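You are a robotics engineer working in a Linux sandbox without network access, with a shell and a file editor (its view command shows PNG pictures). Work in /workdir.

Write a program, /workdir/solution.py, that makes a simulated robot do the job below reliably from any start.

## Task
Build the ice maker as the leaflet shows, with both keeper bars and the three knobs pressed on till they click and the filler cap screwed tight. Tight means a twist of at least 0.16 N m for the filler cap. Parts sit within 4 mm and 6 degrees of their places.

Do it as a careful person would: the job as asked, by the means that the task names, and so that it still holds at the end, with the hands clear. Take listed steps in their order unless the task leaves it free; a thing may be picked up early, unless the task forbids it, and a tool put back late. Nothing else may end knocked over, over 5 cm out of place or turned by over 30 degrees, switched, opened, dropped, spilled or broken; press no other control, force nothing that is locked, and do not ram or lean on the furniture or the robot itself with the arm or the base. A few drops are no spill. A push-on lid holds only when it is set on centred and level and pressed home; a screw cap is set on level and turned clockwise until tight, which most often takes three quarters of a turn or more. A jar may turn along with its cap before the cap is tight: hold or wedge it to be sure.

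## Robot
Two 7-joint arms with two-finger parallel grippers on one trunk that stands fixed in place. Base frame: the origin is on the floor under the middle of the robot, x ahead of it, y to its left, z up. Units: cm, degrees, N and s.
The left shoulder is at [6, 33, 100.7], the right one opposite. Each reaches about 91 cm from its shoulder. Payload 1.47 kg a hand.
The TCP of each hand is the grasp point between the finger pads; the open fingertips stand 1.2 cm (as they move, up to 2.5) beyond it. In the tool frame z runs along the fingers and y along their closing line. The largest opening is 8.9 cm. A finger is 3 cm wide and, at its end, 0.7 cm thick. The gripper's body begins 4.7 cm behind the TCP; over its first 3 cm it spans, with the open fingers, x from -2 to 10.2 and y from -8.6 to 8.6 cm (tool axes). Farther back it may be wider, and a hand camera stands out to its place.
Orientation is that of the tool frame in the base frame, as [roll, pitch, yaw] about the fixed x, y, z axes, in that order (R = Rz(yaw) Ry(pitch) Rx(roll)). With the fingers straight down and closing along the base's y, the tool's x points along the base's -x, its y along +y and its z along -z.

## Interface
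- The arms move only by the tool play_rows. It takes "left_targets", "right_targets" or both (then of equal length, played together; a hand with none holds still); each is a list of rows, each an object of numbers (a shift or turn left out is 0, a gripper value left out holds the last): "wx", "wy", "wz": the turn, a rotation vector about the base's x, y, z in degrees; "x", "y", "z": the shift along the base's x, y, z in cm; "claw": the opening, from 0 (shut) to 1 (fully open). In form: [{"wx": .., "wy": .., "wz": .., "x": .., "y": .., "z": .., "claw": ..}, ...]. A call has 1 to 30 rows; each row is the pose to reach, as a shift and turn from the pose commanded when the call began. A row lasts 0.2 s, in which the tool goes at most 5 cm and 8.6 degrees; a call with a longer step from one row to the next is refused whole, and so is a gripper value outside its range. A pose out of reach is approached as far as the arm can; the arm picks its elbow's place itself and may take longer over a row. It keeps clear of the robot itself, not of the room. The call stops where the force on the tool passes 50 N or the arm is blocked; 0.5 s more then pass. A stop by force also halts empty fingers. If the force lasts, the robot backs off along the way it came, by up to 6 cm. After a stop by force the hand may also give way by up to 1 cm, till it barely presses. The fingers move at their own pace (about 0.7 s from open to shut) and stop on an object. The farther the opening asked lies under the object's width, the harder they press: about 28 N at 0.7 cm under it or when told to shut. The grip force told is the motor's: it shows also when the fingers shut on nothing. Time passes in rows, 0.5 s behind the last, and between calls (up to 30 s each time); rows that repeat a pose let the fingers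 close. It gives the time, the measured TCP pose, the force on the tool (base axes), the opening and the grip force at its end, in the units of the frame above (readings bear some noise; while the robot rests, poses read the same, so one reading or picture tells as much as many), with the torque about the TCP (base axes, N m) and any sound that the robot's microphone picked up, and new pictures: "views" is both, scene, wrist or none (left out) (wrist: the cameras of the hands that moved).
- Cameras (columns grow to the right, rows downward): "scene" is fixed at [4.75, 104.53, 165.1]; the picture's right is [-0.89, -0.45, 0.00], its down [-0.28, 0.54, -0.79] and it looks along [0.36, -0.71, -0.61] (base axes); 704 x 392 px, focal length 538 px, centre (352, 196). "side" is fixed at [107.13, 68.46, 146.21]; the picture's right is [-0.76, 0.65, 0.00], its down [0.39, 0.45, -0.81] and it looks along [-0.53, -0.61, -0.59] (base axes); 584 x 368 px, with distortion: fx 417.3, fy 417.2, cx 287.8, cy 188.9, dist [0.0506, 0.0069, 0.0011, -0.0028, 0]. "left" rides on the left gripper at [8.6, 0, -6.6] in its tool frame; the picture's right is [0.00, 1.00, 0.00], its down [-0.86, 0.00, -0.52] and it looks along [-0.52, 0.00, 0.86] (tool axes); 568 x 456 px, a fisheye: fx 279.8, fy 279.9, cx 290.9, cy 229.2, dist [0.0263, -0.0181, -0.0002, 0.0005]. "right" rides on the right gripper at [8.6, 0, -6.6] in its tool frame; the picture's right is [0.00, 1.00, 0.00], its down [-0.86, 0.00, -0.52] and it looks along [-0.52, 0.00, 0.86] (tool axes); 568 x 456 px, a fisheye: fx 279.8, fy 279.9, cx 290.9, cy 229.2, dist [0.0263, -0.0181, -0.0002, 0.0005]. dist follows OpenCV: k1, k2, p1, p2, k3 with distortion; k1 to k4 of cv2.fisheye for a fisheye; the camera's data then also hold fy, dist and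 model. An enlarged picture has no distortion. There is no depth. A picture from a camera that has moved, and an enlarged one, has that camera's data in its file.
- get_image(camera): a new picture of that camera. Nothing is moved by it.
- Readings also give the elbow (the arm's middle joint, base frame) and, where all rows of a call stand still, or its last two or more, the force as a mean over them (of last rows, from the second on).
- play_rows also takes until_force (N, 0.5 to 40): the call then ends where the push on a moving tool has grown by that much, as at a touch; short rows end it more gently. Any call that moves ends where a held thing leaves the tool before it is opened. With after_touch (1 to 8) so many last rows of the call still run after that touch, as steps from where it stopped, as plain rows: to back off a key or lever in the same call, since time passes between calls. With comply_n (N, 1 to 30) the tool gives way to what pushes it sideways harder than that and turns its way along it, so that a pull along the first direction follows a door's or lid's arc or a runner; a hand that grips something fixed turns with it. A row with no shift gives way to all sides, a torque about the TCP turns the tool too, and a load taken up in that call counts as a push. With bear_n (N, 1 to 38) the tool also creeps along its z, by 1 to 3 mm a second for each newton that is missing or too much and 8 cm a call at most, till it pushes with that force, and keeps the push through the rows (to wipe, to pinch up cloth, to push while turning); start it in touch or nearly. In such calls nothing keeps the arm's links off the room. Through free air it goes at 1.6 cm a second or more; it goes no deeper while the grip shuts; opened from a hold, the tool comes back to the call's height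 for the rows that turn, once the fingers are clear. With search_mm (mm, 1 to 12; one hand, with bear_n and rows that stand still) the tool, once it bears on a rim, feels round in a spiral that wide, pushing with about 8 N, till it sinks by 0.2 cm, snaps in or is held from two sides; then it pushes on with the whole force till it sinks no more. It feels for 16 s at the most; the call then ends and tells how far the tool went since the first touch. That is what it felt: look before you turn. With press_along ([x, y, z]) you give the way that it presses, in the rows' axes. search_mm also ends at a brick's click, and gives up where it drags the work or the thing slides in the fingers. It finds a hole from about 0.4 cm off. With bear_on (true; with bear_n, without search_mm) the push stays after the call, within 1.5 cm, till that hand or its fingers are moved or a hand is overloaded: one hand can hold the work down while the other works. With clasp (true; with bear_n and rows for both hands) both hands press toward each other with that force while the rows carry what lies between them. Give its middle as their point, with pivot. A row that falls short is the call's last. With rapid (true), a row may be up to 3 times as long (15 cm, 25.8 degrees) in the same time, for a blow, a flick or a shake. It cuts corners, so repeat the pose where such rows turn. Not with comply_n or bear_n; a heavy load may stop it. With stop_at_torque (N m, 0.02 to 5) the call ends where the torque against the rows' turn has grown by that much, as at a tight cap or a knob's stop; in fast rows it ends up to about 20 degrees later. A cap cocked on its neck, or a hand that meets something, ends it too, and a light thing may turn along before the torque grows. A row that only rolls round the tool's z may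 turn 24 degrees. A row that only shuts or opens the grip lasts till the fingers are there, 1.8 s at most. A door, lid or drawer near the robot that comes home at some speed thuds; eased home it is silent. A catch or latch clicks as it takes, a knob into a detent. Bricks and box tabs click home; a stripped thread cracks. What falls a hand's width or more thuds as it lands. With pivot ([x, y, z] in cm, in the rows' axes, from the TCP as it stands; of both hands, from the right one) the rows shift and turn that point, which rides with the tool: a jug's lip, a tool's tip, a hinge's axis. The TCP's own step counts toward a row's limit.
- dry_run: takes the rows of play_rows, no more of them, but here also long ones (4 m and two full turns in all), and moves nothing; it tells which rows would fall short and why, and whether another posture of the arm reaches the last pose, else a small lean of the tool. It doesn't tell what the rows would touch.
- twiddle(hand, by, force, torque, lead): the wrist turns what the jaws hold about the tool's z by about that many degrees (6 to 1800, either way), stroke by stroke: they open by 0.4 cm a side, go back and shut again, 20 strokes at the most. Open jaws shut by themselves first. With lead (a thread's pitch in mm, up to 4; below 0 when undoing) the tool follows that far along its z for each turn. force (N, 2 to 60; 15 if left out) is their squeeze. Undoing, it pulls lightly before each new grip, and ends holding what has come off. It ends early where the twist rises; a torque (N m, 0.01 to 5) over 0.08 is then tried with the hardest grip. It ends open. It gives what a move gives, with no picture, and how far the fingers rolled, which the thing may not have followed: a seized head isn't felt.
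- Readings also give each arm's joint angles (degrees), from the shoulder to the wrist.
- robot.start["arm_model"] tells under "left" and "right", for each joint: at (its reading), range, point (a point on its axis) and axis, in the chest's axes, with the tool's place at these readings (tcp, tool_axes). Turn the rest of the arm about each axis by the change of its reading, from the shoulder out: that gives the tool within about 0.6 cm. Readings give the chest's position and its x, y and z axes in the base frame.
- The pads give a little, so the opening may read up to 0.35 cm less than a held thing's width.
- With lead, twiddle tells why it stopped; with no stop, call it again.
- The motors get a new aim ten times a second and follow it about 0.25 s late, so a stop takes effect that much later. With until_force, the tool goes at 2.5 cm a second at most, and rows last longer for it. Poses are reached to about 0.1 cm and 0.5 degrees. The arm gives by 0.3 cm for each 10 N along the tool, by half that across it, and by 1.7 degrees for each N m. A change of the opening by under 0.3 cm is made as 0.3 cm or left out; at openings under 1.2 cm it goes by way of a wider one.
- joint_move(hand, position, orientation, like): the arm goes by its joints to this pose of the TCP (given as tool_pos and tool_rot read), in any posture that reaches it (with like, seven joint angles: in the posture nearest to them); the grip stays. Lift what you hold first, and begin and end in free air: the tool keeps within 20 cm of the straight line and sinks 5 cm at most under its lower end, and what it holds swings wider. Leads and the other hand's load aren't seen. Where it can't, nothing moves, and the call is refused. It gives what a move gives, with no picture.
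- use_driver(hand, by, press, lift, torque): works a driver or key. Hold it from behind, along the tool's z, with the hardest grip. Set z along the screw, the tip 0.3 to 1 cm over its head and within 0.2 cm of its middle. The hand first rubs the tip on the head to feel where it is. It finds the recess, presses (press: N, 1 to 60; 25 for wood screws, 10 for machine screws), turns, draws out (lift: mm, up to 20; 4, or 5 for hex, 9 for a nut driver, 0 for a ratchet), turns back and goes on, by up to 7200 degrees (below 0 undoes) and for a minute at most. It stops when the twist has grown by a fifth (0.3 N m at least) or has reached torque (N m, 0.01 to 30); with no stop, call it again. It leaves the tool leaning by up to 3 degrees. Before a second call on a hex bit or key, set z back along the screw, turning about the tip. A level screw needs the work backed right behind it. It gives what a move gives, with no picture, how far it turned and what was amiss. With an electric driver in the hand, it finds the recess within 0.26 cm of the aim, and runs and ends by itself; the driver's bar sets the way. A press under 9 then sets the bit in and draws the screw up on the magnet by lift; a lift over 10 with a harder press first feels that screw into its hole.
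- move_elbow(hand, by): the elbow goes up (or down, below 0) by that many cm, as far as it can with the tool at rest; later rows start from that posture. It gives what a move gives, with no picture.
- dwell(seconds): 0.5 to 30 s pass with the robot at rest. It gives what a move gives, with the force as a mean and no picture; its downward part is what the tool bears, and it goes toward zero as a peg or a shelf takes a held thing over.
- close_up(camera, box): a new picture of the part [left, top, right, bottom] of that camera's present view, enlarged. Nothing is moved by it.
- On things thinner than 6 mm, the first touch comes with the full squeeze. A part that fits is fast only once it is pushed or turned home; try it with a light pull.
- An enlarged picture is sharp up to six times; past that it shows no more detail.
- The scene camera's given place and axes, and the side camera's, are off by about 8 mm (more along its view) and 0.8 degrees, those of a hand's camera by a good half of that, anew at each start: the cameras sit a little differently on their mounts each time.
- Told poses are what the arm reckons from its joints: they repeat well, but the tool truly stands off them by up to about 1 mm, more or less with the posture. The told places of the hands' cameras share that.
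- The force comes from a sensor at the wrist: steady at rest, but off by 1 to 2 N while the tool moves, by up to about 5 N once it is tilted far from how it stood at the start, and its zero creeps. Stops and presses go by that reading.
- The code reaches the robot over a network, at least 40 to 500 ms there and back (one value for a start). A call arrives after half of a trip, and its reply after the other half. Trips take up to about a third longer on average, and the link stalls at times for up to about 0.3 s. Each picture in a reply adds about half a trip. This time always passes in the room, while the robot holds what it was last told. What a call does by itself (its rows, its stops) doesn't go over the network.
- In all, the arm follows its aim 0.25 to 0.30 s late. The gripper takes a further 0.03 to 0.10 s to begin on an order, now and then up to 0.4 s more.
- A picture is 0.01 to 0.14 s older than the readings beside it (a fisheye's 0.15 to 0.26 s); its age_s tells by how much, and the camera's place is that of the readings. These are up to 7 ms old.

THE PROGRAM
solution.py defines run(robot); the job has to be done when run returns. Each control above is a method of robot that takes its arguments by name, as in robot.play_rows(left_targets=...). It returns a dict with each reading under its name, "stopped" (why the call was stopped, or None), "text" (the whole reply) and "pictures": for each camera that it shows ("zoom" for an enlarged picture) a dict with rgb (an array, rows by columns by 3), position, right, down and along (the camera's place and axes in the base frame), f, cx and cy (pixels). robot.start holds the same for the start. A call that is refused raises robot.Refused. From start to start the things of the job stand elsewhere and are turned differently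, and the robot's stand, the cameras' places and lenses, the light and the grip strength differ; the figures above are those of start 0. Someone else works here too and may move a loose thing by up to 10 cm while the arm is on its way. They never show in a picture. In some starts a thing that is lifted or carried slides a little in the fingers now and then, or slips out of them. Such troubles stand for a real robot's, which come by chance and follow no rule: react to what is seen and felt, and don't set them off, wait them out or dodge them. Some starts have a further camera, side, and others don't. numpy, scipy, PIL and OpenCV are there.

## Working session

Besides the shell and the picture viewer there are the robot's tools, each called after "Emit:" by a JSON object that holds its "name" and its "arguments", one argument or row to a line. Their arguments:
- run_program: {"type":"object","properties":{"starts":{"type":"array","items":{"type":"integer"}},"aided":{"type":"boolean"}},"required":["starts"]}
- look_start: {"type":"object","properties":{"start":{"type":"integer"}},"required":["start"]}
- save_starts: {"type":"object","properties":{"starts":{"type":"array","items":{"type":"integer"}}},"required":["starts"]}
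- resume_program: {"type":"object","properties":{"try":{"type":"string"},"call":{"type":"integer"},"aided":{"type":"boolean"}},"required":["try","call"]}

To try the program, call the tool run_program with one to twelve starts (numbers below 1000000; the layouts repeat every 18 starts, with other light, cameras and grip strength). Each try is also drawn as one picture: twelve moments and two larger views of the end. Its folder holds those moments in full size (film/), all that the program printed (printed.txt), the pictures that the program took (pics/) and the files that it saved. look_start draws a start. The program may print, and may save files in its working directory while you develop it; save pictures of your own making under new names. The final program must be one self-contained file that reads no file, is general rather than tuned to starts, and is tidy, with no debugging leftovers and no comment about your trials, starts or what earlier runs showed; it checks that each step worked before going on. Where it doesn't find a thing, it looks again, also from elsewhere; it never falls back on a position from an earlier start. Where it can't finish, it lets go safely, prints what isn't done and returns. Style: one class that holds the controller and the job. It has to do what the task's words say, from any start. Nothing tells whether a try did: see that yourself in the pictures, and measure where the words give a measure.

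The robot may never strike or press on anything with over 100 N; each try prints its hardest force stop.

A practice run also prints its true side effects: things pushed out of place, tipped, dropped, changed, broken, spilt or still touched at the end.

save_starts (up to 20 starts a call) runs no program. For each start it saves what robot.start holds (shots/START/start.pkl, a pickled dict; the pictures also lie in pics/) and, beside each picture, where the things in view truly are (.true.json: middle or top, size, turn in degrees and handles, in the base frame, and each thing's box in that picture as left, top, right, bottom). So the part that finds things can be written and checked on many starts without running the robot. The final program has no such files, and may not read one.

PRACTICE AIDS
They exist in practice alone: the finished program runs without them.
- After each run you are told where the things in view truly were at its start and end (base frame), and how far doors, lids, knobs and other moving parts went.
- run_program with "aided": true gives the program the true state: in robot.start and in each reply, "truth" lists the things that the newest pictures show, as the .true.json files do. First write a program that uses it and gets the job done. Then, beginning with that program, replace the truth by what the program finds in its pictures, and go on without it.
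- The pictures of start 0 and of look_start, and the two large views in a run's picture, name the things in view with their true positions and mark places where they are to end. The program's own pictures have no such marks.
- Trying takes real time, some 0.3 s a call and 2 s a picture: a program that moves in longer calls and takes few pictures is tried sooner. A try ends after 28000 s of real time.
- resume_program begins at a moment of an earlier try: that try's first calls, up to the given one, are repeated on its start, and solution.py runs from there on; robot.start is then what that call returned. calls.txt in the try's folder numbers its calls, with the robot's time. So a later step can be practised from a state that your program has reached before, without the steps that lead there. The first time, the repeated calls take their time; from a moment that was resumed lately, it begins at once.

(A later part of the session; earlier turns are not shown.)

```bash
cd /workdir && sed -n 1,330p p3_job.py
```

```text
# ---------------------------------------------------------------------------- the parts

def grips(place, headings, width, leans=(0, 12, 24)):
    """Tool poses in a part's axes. A lean adds reach and leaves the fingertips where they are."""
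    tip = fingertip(width)
    return [downward(vec(*place) + Z * (1.5 * np.sin(np.radians(lean)) - tip), heading, lean)
            @ pose(-tip * Z) for lean in leans for heading in headings]


def part(name, shape, hand, grips, opening, width, twins=(0,), base=0, aim=(0, 0, 7), back=0):
    """`opening` and `width` are the jaws' before and in the grip, `twins` the yaws at which the
    part is the same, `base` its origin's height over what it lies on. It is aimed from `aim` off
    its seat, and `back` farther from the camera, so that both show."""
    places = shape.edges[:, :3]
    size = np.ptp(places, axis=0)
    is_round, is_long = len(twins) > 2, size.max() > 10
    step = 360 if is_round else 3 if is_long else 15
    return Record(name=name, shape=shape, hand=hand, grips=grips, opening=opening, width=width,
                  twins=twins, base=base, aim=vec(*aim), back=back, is_round=is_round,
                  is_long=is_long, apart=max(2.5, 0.8 * size[:2].min()), widest=width + 0.3,
                  yaws=range(0, 360 // len(twins), step))


def extent(part, m):
    return carried(m, part.shape.edges[:, :3])


def fallen(upright, tilt, middle, width, tipping=80, yaw=0):
    """A part that has come to lie tilted about the x axis, and is righted by `tipping` it back.

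    Its origin is the point `middle` at which it is gripped: a round part across that axis, with a
    hand that leans, and a long part, which is first turned by `yaw`, with a hand that rolls.
    """
    lie = pose(turn=X * tilt) @ pose(turn=Z * yaw) @ pose(-vec(*middle))
    on_end = tilt == 180 or upright is KNOB
    if upright.is_long:
        holds = [pose(turn=X * (tilt - 90)) @ downward((0, 0, 0), heading) for heading in (0, 180)]
    else:
        holds = [downward((0, 0, 0), 90, -25), downward((0, 0, 0), 270, tipping - 25)][:2 - on_end]
    way = part(upright.name, placed(upright.shape, lie), upright.hand,
               [hold @ pose((0.3 - fingertip(width)) * Z) for hold in holds], width + 2, width,
               ANY_YAW if on_end else (0,), base=-extent(upright, lie)[:, 2].min())
    way.tipping = tipping
    return way


def hemmed_in(way):
    """A small part that lies too near the frame for its usual grips. A leaning hand takes it from
    any side, whichever way it lies, to lay it down elsewhere."""
    places = way.shape.edges[:, :3]
    foot = (places.min(0) + places.max(0)) / 2 * (1, 1, 0) - way.base * Z
    holds = [downward(foot + height * Z, heading, lean) @ pose(-2.1 * Z)
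             for lean, height in ((-25, 1.3), (35, 1.5), (55, 1.75))
             for heading in range(0, 360, 15)]
    way = part(way.name, way.shape, way.hand, holds, np.ptp(places, axis=0).max() + 2.4, 1.0,
               base=way.base)
    way.tipping, way.widest = 0, way.opening - 0.5
    return way


ANY_YAW = range(0, 360, 30)
FRAME = part("frame", frame_model(), "left",
             grips((0, 6.3, 8.7), (0, 180), 1.4) + grips((0, -6.3, 8.7), (0, 180), 1.4),
             4.5, 1.4)
FRAME_BY_WALL = part(FRAME.name, FRAME.shape, "left",
                     grips((-10.4, 0, 12.6), (90, 270), 0.4, (0, 18, 36))
                     + grips((10.4, 0, 12.6), (90, 270), 0.4, (0, 18, 36)), 3.5, 0.4)
DRAWER = part("drawer", drawer_model(), "left", grips((0, -7.15, 3.6), (0, 180), 1.7, (0, 12)),
              4.0, 1.68, aim=(0, -15.4, 0.9))
TRAY = part("tray", tray_model(), "right", grips((0, 0, 4.8), (270, 90), 0.4),
            2.5, 0.4, aim=(0, 0, 6))
BAR = part("keeper bar", bar_model(), "right", grips((0, 0, 2.75), (180,), 1.4),
           2.8, 1.4, (0, 180), aim=(0, 0, 3.6))
KNOB = part("knob", knob_model(), "right",
            grips((0, -0.4, 1.55), (270,), 2.7, (0, 25)) + grips((0, -0.4, 1.55), (90,), 2.7, (0,)),
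            4.2, 2.68, base=1.39, aim=(0, -3.6, 0))
COVER = part("cover", cover_model(), "left", grips((0, 0, 4.5), (270, 90), 4.2),
             6.5, 4.2, (0, 180), back=6)
STRAINER = part("strainer", strainer_model(), "right", grips((0, 0, 4.3), (215,), 1.0),
                3.0, 1.0, ANY_YAW, back=4)
CAP = part("filler cap", cap_model(), "right", grips((0, 0, 2.9), (215,), 4.9),
           7.5, 4.92, ANY_YAW, back=4)
CAP_ON_NECK = part(CAP.name, CAP.shape, "left", grips((0, 0, 2.9), (205,), 4.9, (0,)), 6.5, 4.92)

UPRIGHT = {p.name: p for p in (FRAME, DRAWER, TRAY, BAR, KNOB, COVER, STRAINER, CAP)}
FALLEN = [fallen(KNOB, 90, (0, 0, 0), 2.7), fallen(KNOB, -90, (0, 0, 0), 2.7),
          fallen(STRAINER, 73, (0, 0, 1.6), 3.85), fallen(STRAINER, 141, (0, 0, 1.6), 3.85),
          fallen(CAP, 90, (0, 0, 1.55), 4.92), fallen(CAP, 180, (0, 0, 1.55), 4.92),
          fallen(TRAY, 81, (1.2, 0, 1.1), 2.15, 35, 90),
          fallen(TRAY, 81, (-1.2, 0, 1.1), 2.15, 35, -90),
          fallen(BAR, 90, (0, 0, 0.6), 1.15, 52)]

COLUMNS = (6.6, 0, -6.6)
SEATS = {  # in the frame's axes
    DRAWER.name: [pose((0, 0, 0.5))],
    TRAY.name: [pose((x, 0, 6.55)) for x in COLUMNS],
    BAR.name: [pose((0, y, 9.2)) for y in (6.3, -6.3)],
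    KNOB.name: [pose((x, -8.7, 8.33)) for x in COLUMNS],
    COVER.name: [pose((0, 0, 10.2))],
    STRAINER.name: [pose((0, 0, 12.68))],
    CAP.name: [pose((0, 0, 13.75))],  # before it is turned down
}
SHAFT = shaft_model()
HANDLE = placed(DRAWER.shape, SEATS[DRAWER.name][0]).solids
FOOTPRINT = rectangle(-10.6, 10.6, -7, 7)
FRAME_BULK = [box(-10.6, 10.6, -9.8, 7, 0, 12)]
FRAME_FILL = [box(-10.6, 10.6, -7, 7, 0, 9.2), box(-10.6, -8.6, -7, 7, 0, 12),
              box(8.6, 10.6, -7, 7, 0, 12)]
CUP_PITCH = 2.6  # a tray shifted by this much looks much the same
TABLE_HEIGHT = 74.0
BOARD = 0.8  # thickness of the boards that the parts come on
PRESS_FORCE = 37  # at which a press without a click is given up
CAP_TORQUE = 0.25  # N m, with a margin over what counts as tight
POSE_SCATTER = (0.04, 0.1)  # cm and degrees, of the hand's told pose
ON_PARTS, ON_FRAME = 2.8, (6.5, 9, 12.3)  # heights at which a falling part may come to rest
LOW = 4.5  # height under which a part lies on the table or on another part, not on the frame
OVER_PARTS = 6  # height at which a carried part clears the others
CELL = 0.5  # of the map of the table
WRIST = 24.7  # behind the TCP
WORK_RANGE = 71  # level distance from a shoulder within which the seats are to lie
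EASY_SPAN = 32, 66  # level distances from shoulder to wrist at which the arm works freely
LEAST_SPAN = 22  # under this one the arm folds and swings its elbow out

# `swivel` (right and left on the table) keeps the elbow up and off the wall, `posture` starts the
# search for joint angles, and `branch` tells which way the first three joints are to turn.
ARMS = {
    "left": Record(shoulder=vec(6, 33, 0), park=downward((42, 48, 104), 180), swivel=(15, 15),
                   posture=(-50, 15, 50, 110, -10, 70, 0), branch=(0, 0, 0)),
    "right": Record(shoulder=vec(6, -33, 0), park=downward((42, -30, 104), 180), swivel=(62, 38),
                    posture=(-90, -55, 95, 110, 55, 75, 0), branch=(-90, -55, 95)),
}
ZONES = {"left": (-11, 70), "right": (-41, 29)}  # along y, clear of the wall and the parked hand


def outward(hand, tool):
    """The level way from the shoulder to the wrist."""
    return (carried(tool, -WRIST * Z) - ARMS[hand].shoulder) * (1, 1, 0)


def overreach(hand, places):
    """By how much the far seats of a frame at these places are out of a hand's range."""
    spans = norm((places + 6.6 * X - ARMS[hand].shoulder)[..., :2], axis=-1)
    return np.maximum(0, spans - WORK_RANGE)


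def away_from_camera(tool):
    return -unit(tool[:3, 0] * (1, 1, 0))


def above(grasp):
    """The tool pose from which the camera has a part in sight that is gripped at `grasp`."""
    return shifted(grasp, 7 * Z + 3 * away_from_camera(grasp))


# ---------------------------------------------------------------------------- the job

class IceMakerJob:
    """Drives the two arms through the steps of the leaflet."""

    def __init__(self, robot):
        self.robot = robot
        self.state = robot.start
        self.troubles = RuntimeError, LookupError, robot.Refused
        self.mounts = dict.fromkeys(ARMS, CAMERA_MOUNT)
        self.zones = dict(ZONES)
        self.table = TABLE_HEIGHT
        self.wood = None  # the blueness below which a pixel shows the table
        self.grid = table_grid((55, 5), 50, self.table, CELL)
        self.seen = self.bare = None  # maps of the table
        self.edge = None  # x of the table's near edge
        self.frame = None
        self.stand = None  # where the frame was set down
        self.built = []  # (part, seat)
        self.loose = []  # records of part, pose and score
        self.held = None  # record of part, pose in the tool, and where it was taken
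        self.left_at = None  # where the part in work left the hand
        self.upset = False  # whether parts in work may lie on a wrong side or on other things
        self.missed = []  # poses at which a grip for the part in work has failed
        self.vacant = []  # flat places that parts were taken from
        self.way_out = None  # (hand, tool pose) to go back to after a setback
        self.clicked = False  # whether a click was heard since the part in work was aimed
        self.cap_tight = False

    # ------------------------------------------------------------------------ kinematics

    def tool(self, hand):
        m = pose(self.state[f"{hand}_tool_pos"])
        m[:3, :3] = Rotation.from_euler("xyz", self.state[f"{hand}_tool_rot"], True).as_matrix()
        return m

    def opening(self, hand):
        return self.state[f"{hand}_gripper_width"]

    def chain(self, hand, angles):
        """The joints' places and axes, and the tool's pose, at these joint angles."""
        arm = self.robot.start["arm_model"][hand]
        m, places, axes = pose(self.state["chest position"]), [], []
        for at, point, axis, angle in zip(arm["at"], arm["point"], arm["axis"], angles):
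            places.append(carried(m, point))
            axes.append(m[:3, :3] @ axis)
            m = m @ pose(point, unit(vec(*axis)) * (angle - at)) @ pose(-vec(*point))
        tool = pose(arm["tcp"])
        tool[:3, :3] = np.transpose(arm["tool_axes"])
        return np.array(places), np.array(axes), m @ tool

    def joints_for(self, hand, goal):
        """Joint angles that reach a tool pose with some room to spare, or None."""
        right, left = self.zones[hand]
        if (not all(right < y < left for y in carried(goal, [0 * Z, -WRIST * Z])[:, 1])
                or norm(outward(hand, goal)) < LEAST_SPAN):
            return None
        angles = vec(*ARMS[hand].posture)
        swing = np.radians(np.interp(goal[1, 3], (-15, 5), ARMS[hand].swivel))
        for _ in range(60):
            places, axes, tool = self.chain(hand, angles)
            turn = turn_of(goal @ inv(tool))
            if abs(turn @ axes[6]) > 20:
                angles[6] += turn @ axes[6]
                continue
            miss = np.r_[goal[:3, 3] - tool[:3, 3], 30 * np.radians(turn),
                         10 * (swing - swivel(places))]
            if abs(miss).max() < 0.05:
                return self.best_branch(hand, angles)
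            nudged = [places + 1e-4 * np.cross(axis, places - place) * (np.arange(7) > j)[:, None]
                      for j, (place, axis) in enumerate(zip(places, axes))]
            jacobian = np.r_[np.cross(axes, tool[:3, 3] - places).T, 30 * axes.T,
                             [[1e5 * (swivel(p) - swivel(places)) for p in nudged]]]
            step = np.degrees(np.linalg.solve(jacobian.T @ jacobian + 0.5 * np.eye(7),
                                              jacobian.T @ miss))
            angles += step * min(1, 15 / abs(step).max())
        return None

    def best_branch(self, hand, angles):
        """Of the two ways that the shoulder gives one posture, the one that this arm keeps to."""
        low, high = np.transpose(self.robot.start["arm_model"][hand]["range"])
        twin = angles * (1, -1, 1, 1, 1, 1, 1) + (180, 0, 180, 0, 0, 0, 0)
        angles = min(((a + 180) % 360 - 180 for a in (angles, twin)),
                     key=lambda a: norm(a[:3] - ARMS[hand].branch))
        usable = (angles > low + 6).all() and (angles < high - 6).all() and angles[3] > 22
        return angles if usable else None

    def reaches(self, hand, *goals):
        return all(self.joints_for(hand, goal) is not None for goal in goals)

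    def within_reach(self, hand, goal):
        """The pose, shifted into the arm's range as far as needed, and the joint angles for it."""
        middle = ARMS[hand].shoulder + 45 * X * (norm(outward(hand, goal)) < 45)
        way = unit((middle - goal[:3, 3]) * (1, 1, 0))
        for distance in range(0, 22, 2):
            angles = self.joints_for(hand, shifted(goal, way * distance))
            if angles is not None:
                return shifted(goal, way * distance), angles
        raise RuntimeError("out of reach")

    def route(self, hand, goal, rider):
        """Tool poses toward a goal, along which a pose that rides in the hand goes straight.

        They turn the way that the wrist allows, and keep the arm from folding or stretching.
        """
        start = self.tool(hand)
        end, angles = self.within_reach(hand, goal)
        spin = heading_of(end) - heading_of(start)
        wrist_axis = self.chain(hand, angles)[1][6]
        roll = (angles[6] - self.state[f"{hand}_joint angles"][6]) * np.sign(wrist_axis[2])
        spin += 360 * round((roll - spin) / 360)
        steps = 2 + int(max(abs(spin) / 6.4, norm((end - start)[:2, 3]) / 2.4))
        path = [spun(between(start @ rider, spun(end @ rider, -spin), share), spin * share)
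                @ inv(rider) for share in np.linspace(0, 1, steps)]
        spans = np.linspace(norm(outward(hand, start)), norm(outward(hand, end)), steps)
        for m, even in zip(path, spans):
            span = norm(outward(hand, m))
            allowed = np.clip(span, min(even, EASY_SPAN[0]), max(even, EASY_SPAN[1]))
            m[:3, 3] += unit(outward(hand, m)) * (allowed - span)
        return path

    # ------------------------------------------------------------------------ motion

    def command(self, control, **arguments):
        """Has the robot act, keeps its readings and listens for a click."""
        self.state = getattr(self.robot, control)(**arguments)
        self.clicked |= any(line.startswith("heard") and ("snap" in line or "click" in line)
                            for line in self.state["text"].splitlines())

    def move(self, hand, *goals, pace=3.0, spin=6.5, rest=1, opening=None, **options):
        """Goes straight through these tool poses; tells whether something stopped it.

        `pace` and `spin` are the longest shift and turn of a row; `rest` rows stand at the end.
        """
        path, last = [], self.tool(hand)
        for goal in goals:
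            distance, angle = gap(last, goal)
            n = int(max(distance / pace, angle / spin)) + 1
            path += [between(last, goal, k / n) for k in range(1, n + 1)]
            last = goal
        path += [last] * rest
        while path:
            start, rows = self.tool(hand), []
            while path and len(rows) < 30 and gap(start, path[0])[1] < 170:
                m = path.pop(0)
                step = np.r_[m[:3, 3] - start[:3, 3], turn_of(m @ inv(start))]
                rows.append(dict(zip(("x", "y", "z", "wx", "wy", "wz"), step.tolist())))
            if opening is not None:
                rows[0]["claw"] = opening / FULL_OPENING
            self.command("play_rows", **{f"{hand}_targets": rows}, **options)
            if self.state["stopped"]:
                return True
        return False

    def go(self, hand, *goals, **options):
        """A move that must arrive."""
        if self.move(hand, *goals, **options):
            raise RuntimeError(self.state["stopped"])
        if not is_near(self.tool(hand), goals[-1], 2, 5):
            raise RuntimeError("the arm fell short")

    def settle(self, hand, goal):
        for _ in range(3):
            if not is_near(self.tool(hand), goal, 0.04, 0.25):
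                self.go(hand, goal)

    def nudge(self, **shifts):
        """Shifts the aims of the named hands, however far a load holds the hands off them."""
        n = int(max(map(norm, shifts.values())) / 0.3) + 1
        shares = np.minimum(np.arange(1, n + 3) / n, 1)
        self.command("play_rows", **{
            f"{hand}_targets": [dict(zip("xyz", (share * shift).tolist())) for share in shares]
            for hand, shift in shifts.items()})

    def set_opening(self, hand, opening):
        self.command("play_rows", **{f"{hand}_targets": [{"claw": opening / FULL_OPENING}]})
```

```bash
cd /workdir && sed -n 330,830p p3_job.py
```

```text
        self.command("play_rows", **{f"{hand}_targets": [{"claw": opening / FULL_OPENING}]})

    def fly(self, hand, goal, opening=None):
        """Takes the empty hand to a pose: straight if near, else through the free air above."""
        if not is_near(self.tool(hand), goal, 8, 30):
            ceiling = self.table + 24
            if self.tool(hand)[2, 3] < ceiling - 1:
                start = self.tool(hand)
                self.move(hand, shifted(start, Z * min(6, ceiling - start[2, 3])),
                          self.within_reach(hand, raised_to(start, ceiling))[0], pace=4, rest=0)
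            high, angles = self.within_reach(hand, raised_to(goal, ceiling))
            orientation = Rotation.from_matrix(high[:3, :3]).as_euler("xyz", True)
            try:
                self.command("joint_move", hand=hand, position=high[:3, 3].tolist(),
                             orientation=orientation.tolist(), like=angles.tolist())
            except self.robot.Refused:
                self.move(hand, *self.route(hand, high, pose())[1:])
            if self.state["stopped"]:
                raise RuntimeError(self.state["stopped"])
        self.go(hand, goal, pace=4, opening=opening)

    def approach(self, part, tool):
        """Takes the hand, opened for a part, to a pose or as near above it as the frame allows."""
        if part is not FRAME:
            tool = self.cleared(tool, hand_outline(part.opening, part.opening), Z, 0.5)
        self.fly(part.hand, tool, part.opening)

    def park(self, hand):
        if gap(self.tool(hand), ARMS[hand].park)[0] > 2:
            self.fly(hand, ARMS[hand].park)

    # ------------------------------------------------------------------------ looking

    def look(self, hand, points, margin):
        """An enlarged picture from the hand's camera that takes in these points and a margin."""
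        lens = self.robot.start["pictures"][hand]
        tool = self.tool(hand)
        rays = carried(inv(tool @ self.mounts[hand]), points)
        depths = np.maximum(rays[:, 2:], 3)
        low = np.maximum(((rays[:, :2] - margin) / depths).min(0), (-1.3, -1.3))
        high = np.minimum(((rays[:, :2] + margin) / depths).max(0), (1.3, 0.7))
        low, high = np.minimum(low, high - 0.35), np.maximum(high, low + 0.35)
        flat = np.dstack(np.meshgrid(*np.linspace(low, high, 5).T))
        off_axis = norm(flat, axis=2, keepdims=True) + 1e-9
        pixels = (lens["cx"], lens["cy"]) + lens["f"] * flat * np.arctan(off_axis) / off_axis
        corners = vec(pixels[:, 0, 0].max(), pixels[0, :, 1].max(),
                      pixels[:, -1, 0].min(), pixels[-1, :, 1].min())
        corners = corners.clip(0, lens["rgb"].shape[1::-1] * 2)
        reply = self.robot.close_up(camera=hand, box=corners.astype(int).tolist())
        return make_view(reply["pictures"]["zoom"], tool, self.mounts[hand], self.opening(hand))

    def overview(self, hand, x, y, height=44):
        """A wide picture from above a place on the table."""
        self.park("left" if hand == "right" else "right")
        tool = downward((x, y, self.table + height), 180, 20) @ pose(-CAMERA_MOUNT[:3, 3])
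        self.fly(hand, self.within_reach(hand, tool)[0], FULL_OPENING)
        return self.look(hand, [(x, y, self.table)], 0.62 * height)

    def hover(self, part, at, grasp):
        """A close picture of a part, from above the pose in which it is gripped."""
        self.approach(part, above(grasp))
        return self.look(part.hand, extent(part, at), 2)

    def view_frame(self, hand, heading, lean):
        """A picture of the whole frame, with the hand at this heading and lean."""
        tool = downward(carried(self.frame, 6 * Z), heading, lean) @ pose(-CAMERA_MOUNT[:3, 3])
        tool = shifted(tool, -26 * (tool @ CAMERA_MOUNT)[:3, 2])
        self.fly(hand, self.within_reach(hand, tool)[0], FULL_OPENING)
        return self.look(hand, extent(FRAME, self.frame), 1.5)

    def assembly(self, whole=False):
        """A model of what is built. Unless `whole`, parts with play only hide the others."""
        members = [(p is BAR or p is COVER or whole, placed(p.shape, seat))
                   for p, seat in self.built]
        members += [(True, placed(SHAFT, seat)) for p, seat in self.built if p is TRAY]
        return joined([FRAME.shape] + [shape for firm, shape in members if firm],
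                      [shape for firm, shape in members if not firm])

    def in_the_way(self):
        return [] if self.frame is None else [(self.assembly(), self.frame)]

    def cleared(self, tool, body, way, margin):
        """The tool pose, shifted along a way until these points of it are clear of the assembly."""
        solids = FRAME_BULK + self.assembly().solids
        while clearance(carried(inv(self.frame) @ tool, body), solids) < margin:
            tool = shifted(tool, way)
        return tool

    def grounded(self, view, part, m):
        """A low pose moved along the line of sight onto the table or a board, or else None."""
        ray, rise = m[:3, 3] - view.camera[:3, 3], m[2, 3] - part.base - self.table
        on_table, on_board = (levelled(shifted(m, ray * (height - rise) / ray[2]))
                              for height in (0, BOARD))
        if (self.upset and rise < LOW
                and self.room_at(self.room_map(self.bare), extent(part, on_table)) > -1):
            return on_table
        return on_table if rise < BOARD / 2 else on_board if rise < 2 * BOARD else None

    def measure(self, view, part, guess):
        """The best fit of a loose part that lies about at the guess, if it is a plausible one.

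        It is taken to lie level, on the table or a board, unless another pose fits clearly better.
        """
        def tilted(m, shift, tilt):
            tilts = tilt * (part is not BAR) + 0.1, tilt * (part is not KNOB) + 0.1
            return fit(view, part.shape, m, (0.5, 0.5, shift, *tilts, turn), others, m)

        others = [] if part is FRAME else self.in_the_way()
        yaws, turn = ((0, 180) if part is TRAY else (0,)), 3
        if not part.is_long and not part.is_round:
            yaws, turn = range(0, 360, 45), 15
        best = level = best_of(fit(view, part.shape, spun(levelled(guess), yaw),
                                   (0.5, 0.5, 0.4, 0.2, 0.2, turn), others) for yaw in yaws)
        if level and part is not FRAME:
            ground = self.grounded(view, part, level.pose)
            flat = ground is not None and fit(view, part.shape, ground,
                                              (0.3, 0.3, 0.02, 0.1, 0.1, turn / 3), others)
            turned = spun(guess, yaw_of(level.pose) - yaw_of(guess))
            best = favoured(flat, level, tilted(turned, 0.4, 3 if part.is_long else 10))
            if best.agreement < 0.75 and self.upset:
                best = favoured(best, tilted(guess, 0.8, 10), tilted(best.pose, 0.8, 10))
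        if not best or best.agreement < 0.5:
            return None
        is_sharp = best.agreement > 0.85 and best.count > 90  # then glare may wash the colour out
        if best.tint < (0.2 if is_sharp else 0.55) and part is not DRAWER:
            return None
        best.part = part
        return None if others and self.is_illusion(view, best) else best

    def is_over_frame(self, part, m, front=7):
        x, y, _ = extent(part, inv(self.frame) @ m).mean(0)
        return abs(x) < 10.6 and -front < y < 7

    def can_rest(self, found):
        """Whether a find lies on something. The bar's model matches many long edges of the frame,
        so a bar up there must also be grey all along and be borne on both sides of its middle."""
        points = extent(found.part, inv(self.frame) @ found.pose)
        is_bar, along = found.part.name == BAR.name, found.part.shape.edges[:, 0]
        if points[:, 2].min() < LOW:
            return not (is_bar and self.is_over_frame(found.part, found.pose))
        sides = (points[along < 1], points[along > -1]) if is_bar else (points,)
        return (self.is_over_frame(found.part, found.pose, 9.8)
                and (not is_bar or found.tint > 0.94)
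                and all(clearance(side, self.assembly().solids) < 0.9 for side in sides))

    def is_illusion(self, view, found):
        """Whether a find is a piece of the assembly, or lies where it cannot be."""
        name, back = found.part.name, inv(self.frame)
        seats = [self.frame @ seat for kind, seat in self.built if kind.name == name]
        marks = carried(back @ found.pose, found.part.shape.marks)
        behind = hidden(marks, carried(back, view.camera[:3, 3]), self.assembly().solids, 0.05)
        return (behind.mean() > 0.6 or any(gap(found.pose, seat)[0] < 2.5 for seat in seats)
                or (name == KNOB.name and clearance(marks, HANDLE) < 0.3)
                or sum(gap(found.pose, m)[0] < 1 for m in self.missed) > 1 + (found.score > 1.2)
                or found.pose[0, 3] < self.edge - 1 or not self.can_rest(found))

    def is_convincing(self, found):
        """Whether a find from close by is one to act on. Long straight edges match other things
        more easily, and so does any blue part among the trays."""
        part = found.part
        if part.name == BAR.name:
            needed = 1.1 if part is BAR else 1.2
        elif part.shape.colour == "blue" and found.pose[2, 3] - part.base > self.table + LOW:
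            needed = 1.03
        else:
            needed = 1.0 if part is TRAY or part is COVER else 0.9
        return found.score > needed and (found.key is None or found.key > 0.4)

    def spot(self, view, part, regions, count):
        """The likeliest parts of a kind in regions (height, centre, radius) of a picture."""
        ways = [UPRIGHT[part.name]] + [w for w in FALLEN if self.upset and w.name == part.name]
        guesses = [(way, guess) for way in ways for height, *region in regions
                   if height < LOW or way is TRAY or way.name != TRAY.name
                   for guess in scan(view, way.shape, pose(Z * (self.table + way.base + height)),
                                     *region, way.yaws, count + 3)]
        if part is DRAWER:  # its model also matches the frame's walls
            guesses = [(way, m) for way, m in guesses if norm((m - self.frame)[:2, 3]) > 9]
        return distinct(filter(None, (self.measure(view, *guess) for guess in guesses)),
                        part.apart)[:count]

    def in_view(self, view):
        """The centre and radius of the table's part that a picture shows."""
        height, width = view.image.shape[:2]
        ray = view.camera[:3, :3] @ np.r_[(vec(width, height) / 2 - view.centre) / view.f, 1]
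        depth = (self.table - view.camera[2, 3]) / ray[2]
        return view.camera[:3, 3] + ray * depth, min(36, 0.6 * depth * width / view.f)

    def missing(self, part):
        return len(SEATS[part.name]) - sum(p is part for p, _ in self.built)

    def known(self, part):
        return [thing for thing in self.loose if thing.part.name == part.name]

    def take_note(self, view, part):
        """Adds what a picture shows of a kind of part to the list of loose things."""
        regions = [(0.6, *self.in_view(view))]
        if self.upset:
            regions.append((ON_PARTS, *self.in_view(view)))
        if self.upset and part is not KNOB and part is not DRAWER:
            regions += [(height, self.frame[:2, 3], 13) for height in ON_FRAME]
        count = self.missing(part) + self.upset
        self.loose += self.spot(view, part, regions, count)
        if self.left_at is not None:
            self.loose += filter(None, [self.measure(view, part, self.left_at)])
        self.keep_best(part, count)

    def keep_best(self, part, count):
        best = distinct(self.known(part), part.apart)[:count]
        self.loose = [thing for thing in self.loose if thing.part.name != part.name] + best

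    def sweep(self, hand, near):
        """Wide pictures of the whole bench, beginning near a place."""
        yield self.overview(hand, max(near[0], self.edge + 8), np.clip(near[1], *self.zones[hand]),
                            height=32)
        ys = (-28, -12, 4) if hand == "right" else (6, 24, 42)
        places = [vec(self.edge + x, y) for x in (10, 26) for y in ys]
        for place in sorted(places, key=lambda place: norm(place - near[:2])):
            yield self.overview(hand, *place, height=36)

    def fit_frame(self, view, guess, spread, others=()):
        """Fits the assembly. It stands on the table, as far as the camera's place is known."""
        doubt = 8 if np.allclose(view.camera, view.tool @ CAMERA_MOUNT) else 1
        spreads = spread, spread, 0.04 * doubt, 0.1 * doubt, 0.1 * doubt, 4 * spread
        return fit(view, self.assembly(), guess, spreads, others)

    def track(self, view, others=(), spread=0.5):
        """Updates the frame's pose from a picture; tells whether it showed where expected."""
        found = self.fit_frame(view, self.frame, spread, others)
        if not found or found.agreement < 0.65 or found.count < 40:
            return False
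        self.frame = levelled(found.pose, self.table)
        return True

    def find_frame(self, hand):
        """Looks for the frame, with all that is in it, round its last place. One that the loose
        cover hides is measured when that has been lifted."""
        is_covered = (self.missing(COVER) and not self.missing(KNOB) and self.left_at is not None
                      and self.is_over_frame(COVER, self.left_at))
        for view in self.sweep(hand, self.frame[:3, 3]):
            guesses = scan(view, self.assembly(whole=True), pose(Z * self.table), self.frame[:2, 3],
                           25, yaw_of(self.frame) + np.arange(-87, 90, 3), 6)
            fits = filter(None, (self.fit_frame(view, m, 0.5) for m in [self.frame, *guesses]))
            found = best_of(found for found in fits if found.count > 180)
            if found and found.agreement > (0.55 if is_near(found.pose, self.frame, 1, 4) else 0.8):
                self.frame = levelled(found.pose, self.table)
                return
            if is_covered:
                return
        raise RuntimeError("the frame is not to be seen")

    def calibrate(self, hand, angles):
        """Finds how the camera sits on the hand, from views of the frame at these (heading, lean).

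        This also gives the frame's pose and the table's height. Returns the views.
        """
        views = [self.view_frame(hand, heading, lean) for heading, lean in angles]
        mount, frame = self.mounts[hand], self.frame
        table_doubt = 0.15 if self.table == TABLE_HEIGHT else 0.03

        def misses(values, shots):
            error, standing = pose(values[:3], values[3:6]), pose(values[6:9], Z * values[9])
            rows = [values[:6] / 0.5, [(values[8] - self.table) / table_doubt]]
            for view, found in shots:
                m = view.camera @ inv(error) @ inv(view.camera) @ standing
                miss = np.r_[m[:3, 3] - found.pose[:3, 3], turn_of(m @ inv(found.pose))]
                scatter = inv(found.certainty) + np.diag(np.repeat(POSE_SCATTER, 3) ** 2)
                rows.append(np.linalg.solve(np.linalg.cholesky(scatter), miss))
            return np.concatenate(rows)

        for spread in ((0.7, 0.7, 0.6, 1, 1, 2), (0.15, 0.15, 0.15, 0.4, 0.4, 0.4)):
            shots = [(view, fit(view, FRAME.shape, frame, spread)) for view in views]
            shots = [(view, found) for view, found in shots if found and found.agreement > 0.6]
            best = least_squares(misses, np.r_[np.zeros(6), frame[:3, 3], yaw_of(frame)],
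                                 args=(shots,))
            mount, frame = mount @ pose(best.x[:3], best.x[3:6]), pose(best.x[6:9], Z * best.x[9])
            for view in views:
                view.camera = view.tool @ mount
        if len(shots) < 3 or best.cost > 40:
            raise RuntimeError("the views of the frame disagree")
        self.mounts[hand], self.frame, self.table = mount, frame, frame[2, 3]
        return views

    # ------------------------------------------------------------------------ the table

    def shows_table(self, view, points):
        return blueness(sample(view.image, project(view, points)[None])[0]) < self.wood

    def chart(self, view):
        """Enters in the map where a picture shows bare table."""
        points = self.grid.reshape(-1, 3)
        seen = in_sight(view, points, [(FRAME.shape.solids, self.frame, 0.8)])
        bare = blueness(sample(view.image, project(view, self.grid))) < self.wood
        self.seen |= seen.reshape(bare.shape)
        self.bare |= seen.reshape(bare.shape) & bare

    def covered(self, m, hx, hy):
        """The cells of the map under a rectangle of these half sizes."""
        return (abs(carried(inv(m), self.grid)[..., :2]) < (hx, hy)).all(2)

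    def room_map(self, bare):
        """For each cell the distance to the nearest obstacle; below zero within one."""
        free = cv2.medianBlur((bare | (self.grid[..., 0] < self.edge + 1.5)).astype(np.uint8), 3)
        outside, inside = (cv2.distanceTransform(m, cv2.DIST_L2, 3) for m in (free, 1 - free))
        return CELL * (outside - inside)

    def room_at(self, room, points):
        cells = np.round((points[..., :2] - self.grid[0, 0, :2]) / CELL).astype(int)
        cells = cells.clip(0, len(room) - 1)
        return room[cells[..., 1], cells[..., 0]].min(-1)

    def free_place(self, yaw, wish, front, hand="left"):
        """A pose for the frame on bare table near a wished place, with room `front` cm ahead of
        it and within reach of the hand that is to work there."""
        drawers = [self.covered(thing.pose, 11, 9) for thing in self.loose if thing.part is DRAWER]
        taken = np.any([np.zeros_like(self.bare), *drawers], axis=0)
        now, later = self.room_map(self.bare & ~taken), self.room_map(self.bare | taken)
        best, places = None, vec(*wish, self.table) + rectangle(-2, 14, -16, 20)
        stretch = overreach(hand, places)
        for turn in (0, -8, 8, -16, 16):
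            spin = pose(turn=Z * (yaw + turn))
            under = self.room_at(now, places[:, None] + carried(spin, FOOTPRINT))
            ahead = self.room_at(later, places[:, None]
                                 + carried(spin, rectangle(-10.2, 10.2, -7 - front, -7)))
            cost = 20 * np.maximum(0, 1.5 - under) + 3 * np.maximum(0, 1.5 - ahead) + 3 * stretch \
                + abs(places[:, :2] - wish) @ (0.5, 0.1) + abs(turn) / 8
            if best is None or cost.min() < best[0]:
                best = cost.min(), under[cost.argmin()], shifted(spin, places[cost.argmin()])
        if best[1] < 0.4:
            raise RuntimeError("no room for the frame")
        return best[2]

    def faces_right(self, views):
        """Whether the drawer opening is on the side it is taken to be: the table shows through."""
        flipped, votes = self.frame @ pose(turn=Z * 180), 0
        for view in views:
            for sign, m, other in ((1, self.frame, flipped), (-1, flipped, self.frame)):
                points = carried(m, rectangle(-8, 8, -11, -8))
                through = in_sight(view, points, [(FRAME.shape.solids, m, 0.4)]) \
                    & hidden(carried(inv(other), points), carried(inv(other), view.camera[:3, 3]),
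                             FRAME.shape.solids[1:2], 0)
                votes += sign * (self.shows_table(view, points) - 0.3)[through].sum()
        return votes >= 0

    def survey(self):
        """Finds the frame, the free table round it and the loose parts."""
        views = []
        for x, y in ((52, 8), (62, 0), (44, 16), (56, 28), (48, -10)):
            views.append(self.overview("left", x, y))
            frames = self.spot(views[-1], FRAME, [(0, *self.in_view(views[-1]))], 1)
            if frames and frames[0].score > 1:
                break
        else:
            raise RuntimeError("the frame is not to be seen")
        self.frame = levelled(frames[0].pose, self.table)
        self.wood = 0.62 * np.percentile(blueness(views[0].image), 15)
        self.seen, self.bare = np.zeros((2, *self.grid.shape[:2]), bool)
        self.chart(views[0])
        self.edge = self.grid[0, np.argmax(self.bare.sum(0) > 16), 0]
        views.append(self.overview("left", self.edge + 16, self.frame[1, 3] - 14))
        views.append(self.overview("left", self.edge + 22, 34))
        for view in views:
            self.chart(view)
        self.bare |= self.covered(self.frame, 11.6, 8)
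        self.bare |= self.covered(self.frame, 18, 14) & ~self.seen
        if not self.faces_right(views):
            self.frame = self.frame @ pose(turn=Z * 180)
        for view in views:
            self.take_note(view, DRAWER)
        self.take_note(views[-1], COVER)

    # ------------------------------------------------------------------------ handling

    def elbow_room(self, part, tool, obstacles):
        """How far the open hand and its camera's sight stay from these (model, pose) in a grip."""
        outline = hand_outline(part.opening, part.width)
        sight = np.linspace((above(tool) @ CAMERA_MOUNT)[:3, 3], tool[:3, 3], 20)[:-4]
        swept = np.r_[carried(tool, outline), carried(above(tool), outline), sight]
        return min([clearance(carried(inv(m), swept), shape.solids) for shape, m in obstacles]
                   + [0.8])

    def room_beside(self, part, tool, frame):
        """The same for a grip beside the assembly, into whose hollows the hand must not reach."""
        filled = Record(solids=self.assembly().solids + FRAME_FILL)
        return self.elbow_room(part, tool, [(filled, frame)])

    def awkwardness(self, part, tool, *later):
        """The cost of little room round the open hand, and of a twisted wrist there and later."""
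        obstacles = [(thing.part.shape, thing.pose) for thing in self.loose]
        obstacles += [] if part is FRAME else self.in_the_way()
        twist = sum(angle_between(m[:2, 0], (m[:3, 3] - ARMS[part.hand].shoulder)[:2])
                    for m in (tool, *later))
        return twist / 100 - 6 * self.elbow_room(part, tool, obstacles)

    def plan_grip(self, part, lying, goal=None):
        """The part, its pose (of those that are alike) and a grip that reaches it and the goal."""
        def tools(start, grip):
            return [start @ grip, goal @ grip] if part is UPRIGHT[part.name] else [start @ grip]

        def cost(option):
            lean, hides_bore = angle_between(option[1][:3, 2], -Z), option[1] is KNOB.grips[-1]
            return self.awkwardness(part, *tools(*option)) + lean / 8 + hides_bore

        options = [(lying @ pose(turn=Z * yaw), grip) for yaw in part.twins for grip in part.grips]
        for option in sorted(options, key=cost):
            places = tools(*option)
            if self.reaches(part.hand, places[0], *(shifted(m, Z * 7) for m in places)):
                return part, *option
        return None

    def plan_pick(self, part, lying, goal):
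        """A plan for a grip, or else for drawing the part away from the frame first."""
        def has_room(way, tool):
            return self.room_beside(way, tool, self.frame) > 0.2

        plan = self.plan_grip(part, lying, goal)
        if (part.is_long or lying[2, 3] > self.table + LOW
                or plan and has_room(part, plan[1] @ plan[2])):
            return plan
        way, lying = hemmed_in(part), levelled(lying)
        way.grips = [grip for grip in way.grips if has_room(way, lying @ grip)]
        return self.plan_grip(way, lying) or plan

    def recognise(self, part, way, lying, grip):
        """The best fit of a part from above a grip or, as the glare differs, from beside it."""
        grasp = lying @ grip
        homeward = ARMS[way.hand].shoulder - grasp[:3, 3]
        aside = grasp[:3, 1] * np.copysign(6, grasp[:2, 1] @ homeward[:2])
        shifts = (0, -CUP_PITCH, CUP_PITCH) if self.upset and part is TRAY else (0,)
        for tool in (grasp, shifted(grasp, aside + 2 * Z)):
            view = self.hover(way, lying, tool)
            fits = [self.measure(view, part, lying @ pose(shift * Y)) for shift in shifts]
            if self.upset and not part.is_long:
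                region = lying[2, 3] - part.base - self.table, lying[:2, 3], 6
                fits += self.spot(view, part, [region], 1)
            found = best_of(fits)
            if found and self.is_convincing(found):
                return found
        return None

    def examine(self, part, guess, goal):
        """Measures a loose part from close by. Returns the plan for gripping it, or None."""
        plan = self.plan_pick(part, guess, goal)
        for _ in range(3):
            found = plan and self.recognise(part, *plan)
            if not found:
                return None
            part, grasp = found.part, plan[1] @ plan[2]
            plan = self.plan_pick(part, found.pose, goal)
            if plan and is_near(grasp, plan[1] @ plan[2], 2.5, 35):
                break
        return plan

    def locate(self, part, goal):
        """Finds a loose part: where it was noted, or else by looking round.

        One that has left the hand comes first, as it may lie in the way of the others.
        """
        views, near = None, vec(self.edge + 20, -20 if part.hand == "right" else 35)
        first = self.frame
        if self.left_at is not None:
            near, first = self.left_at[:3, 3], self.left_at
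            if all(gap(thing.pose, first)[0] > 2 for thing in self.known(part)):
                self.take_note(self.overview(part.hand, *near[:2], height=32), part)
        while True:
            if self.known(part):
                thing = min(self.known(part),
                            key=lambda t: norm((t.pose - first)[:2, 3]) - 30 * t.score)
                self.loose = [other for other in self.loose if other is not thing]
                plan = self.examine(thing.part, thing.pose, goal)
                if plan:
                    return plan
                near = thing.pose[:3, 3]
                if views is not None:
                    continue
            views = views or self.sweep(part.hand, near)
            view = next(views, None)
            if view is None:
                raise LookupError("it is not to be seen")
            self.take_note(view, part)

    def grasp(self, part, lying, grip):
        hand, goal = part.hand, lying @ grip
        ready = goal @ pose(-5 * Z)
        self.approach(part, ready)
        self.way_out = hand, self.tool(hand)
        self.missed.append(lying)
        if self.move(hand, ready, goal, until_force=5):
            if not is_near(self.tool(hand), goal, 0.5, 3):
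                raise RuntimeError("the fingers met something")
            self.move(hand, self.tool(hand) @ pose(-0.15 * Z))
        self.set_opening(hand, 0)
        if not part.width - 0.3 < self.opening(hand) < part.widest:
            raise RuntimeError("the grip missed")
        self.missed.pop()
        self.held = Record(part=part, pose=inv(self.tool(hand)) @ lying, source=lying, setbacks=0)
        self.way_out = None
        if part.is_long and hand == "right" and lying[2, 3] < self.table + 1.5 * BOARD:
            self.vacant.append(lying[:3, 3])

    def holds(self):
        return self.held and self.opening(self.held.part.hand) > self.held.part.width - 0.3
```

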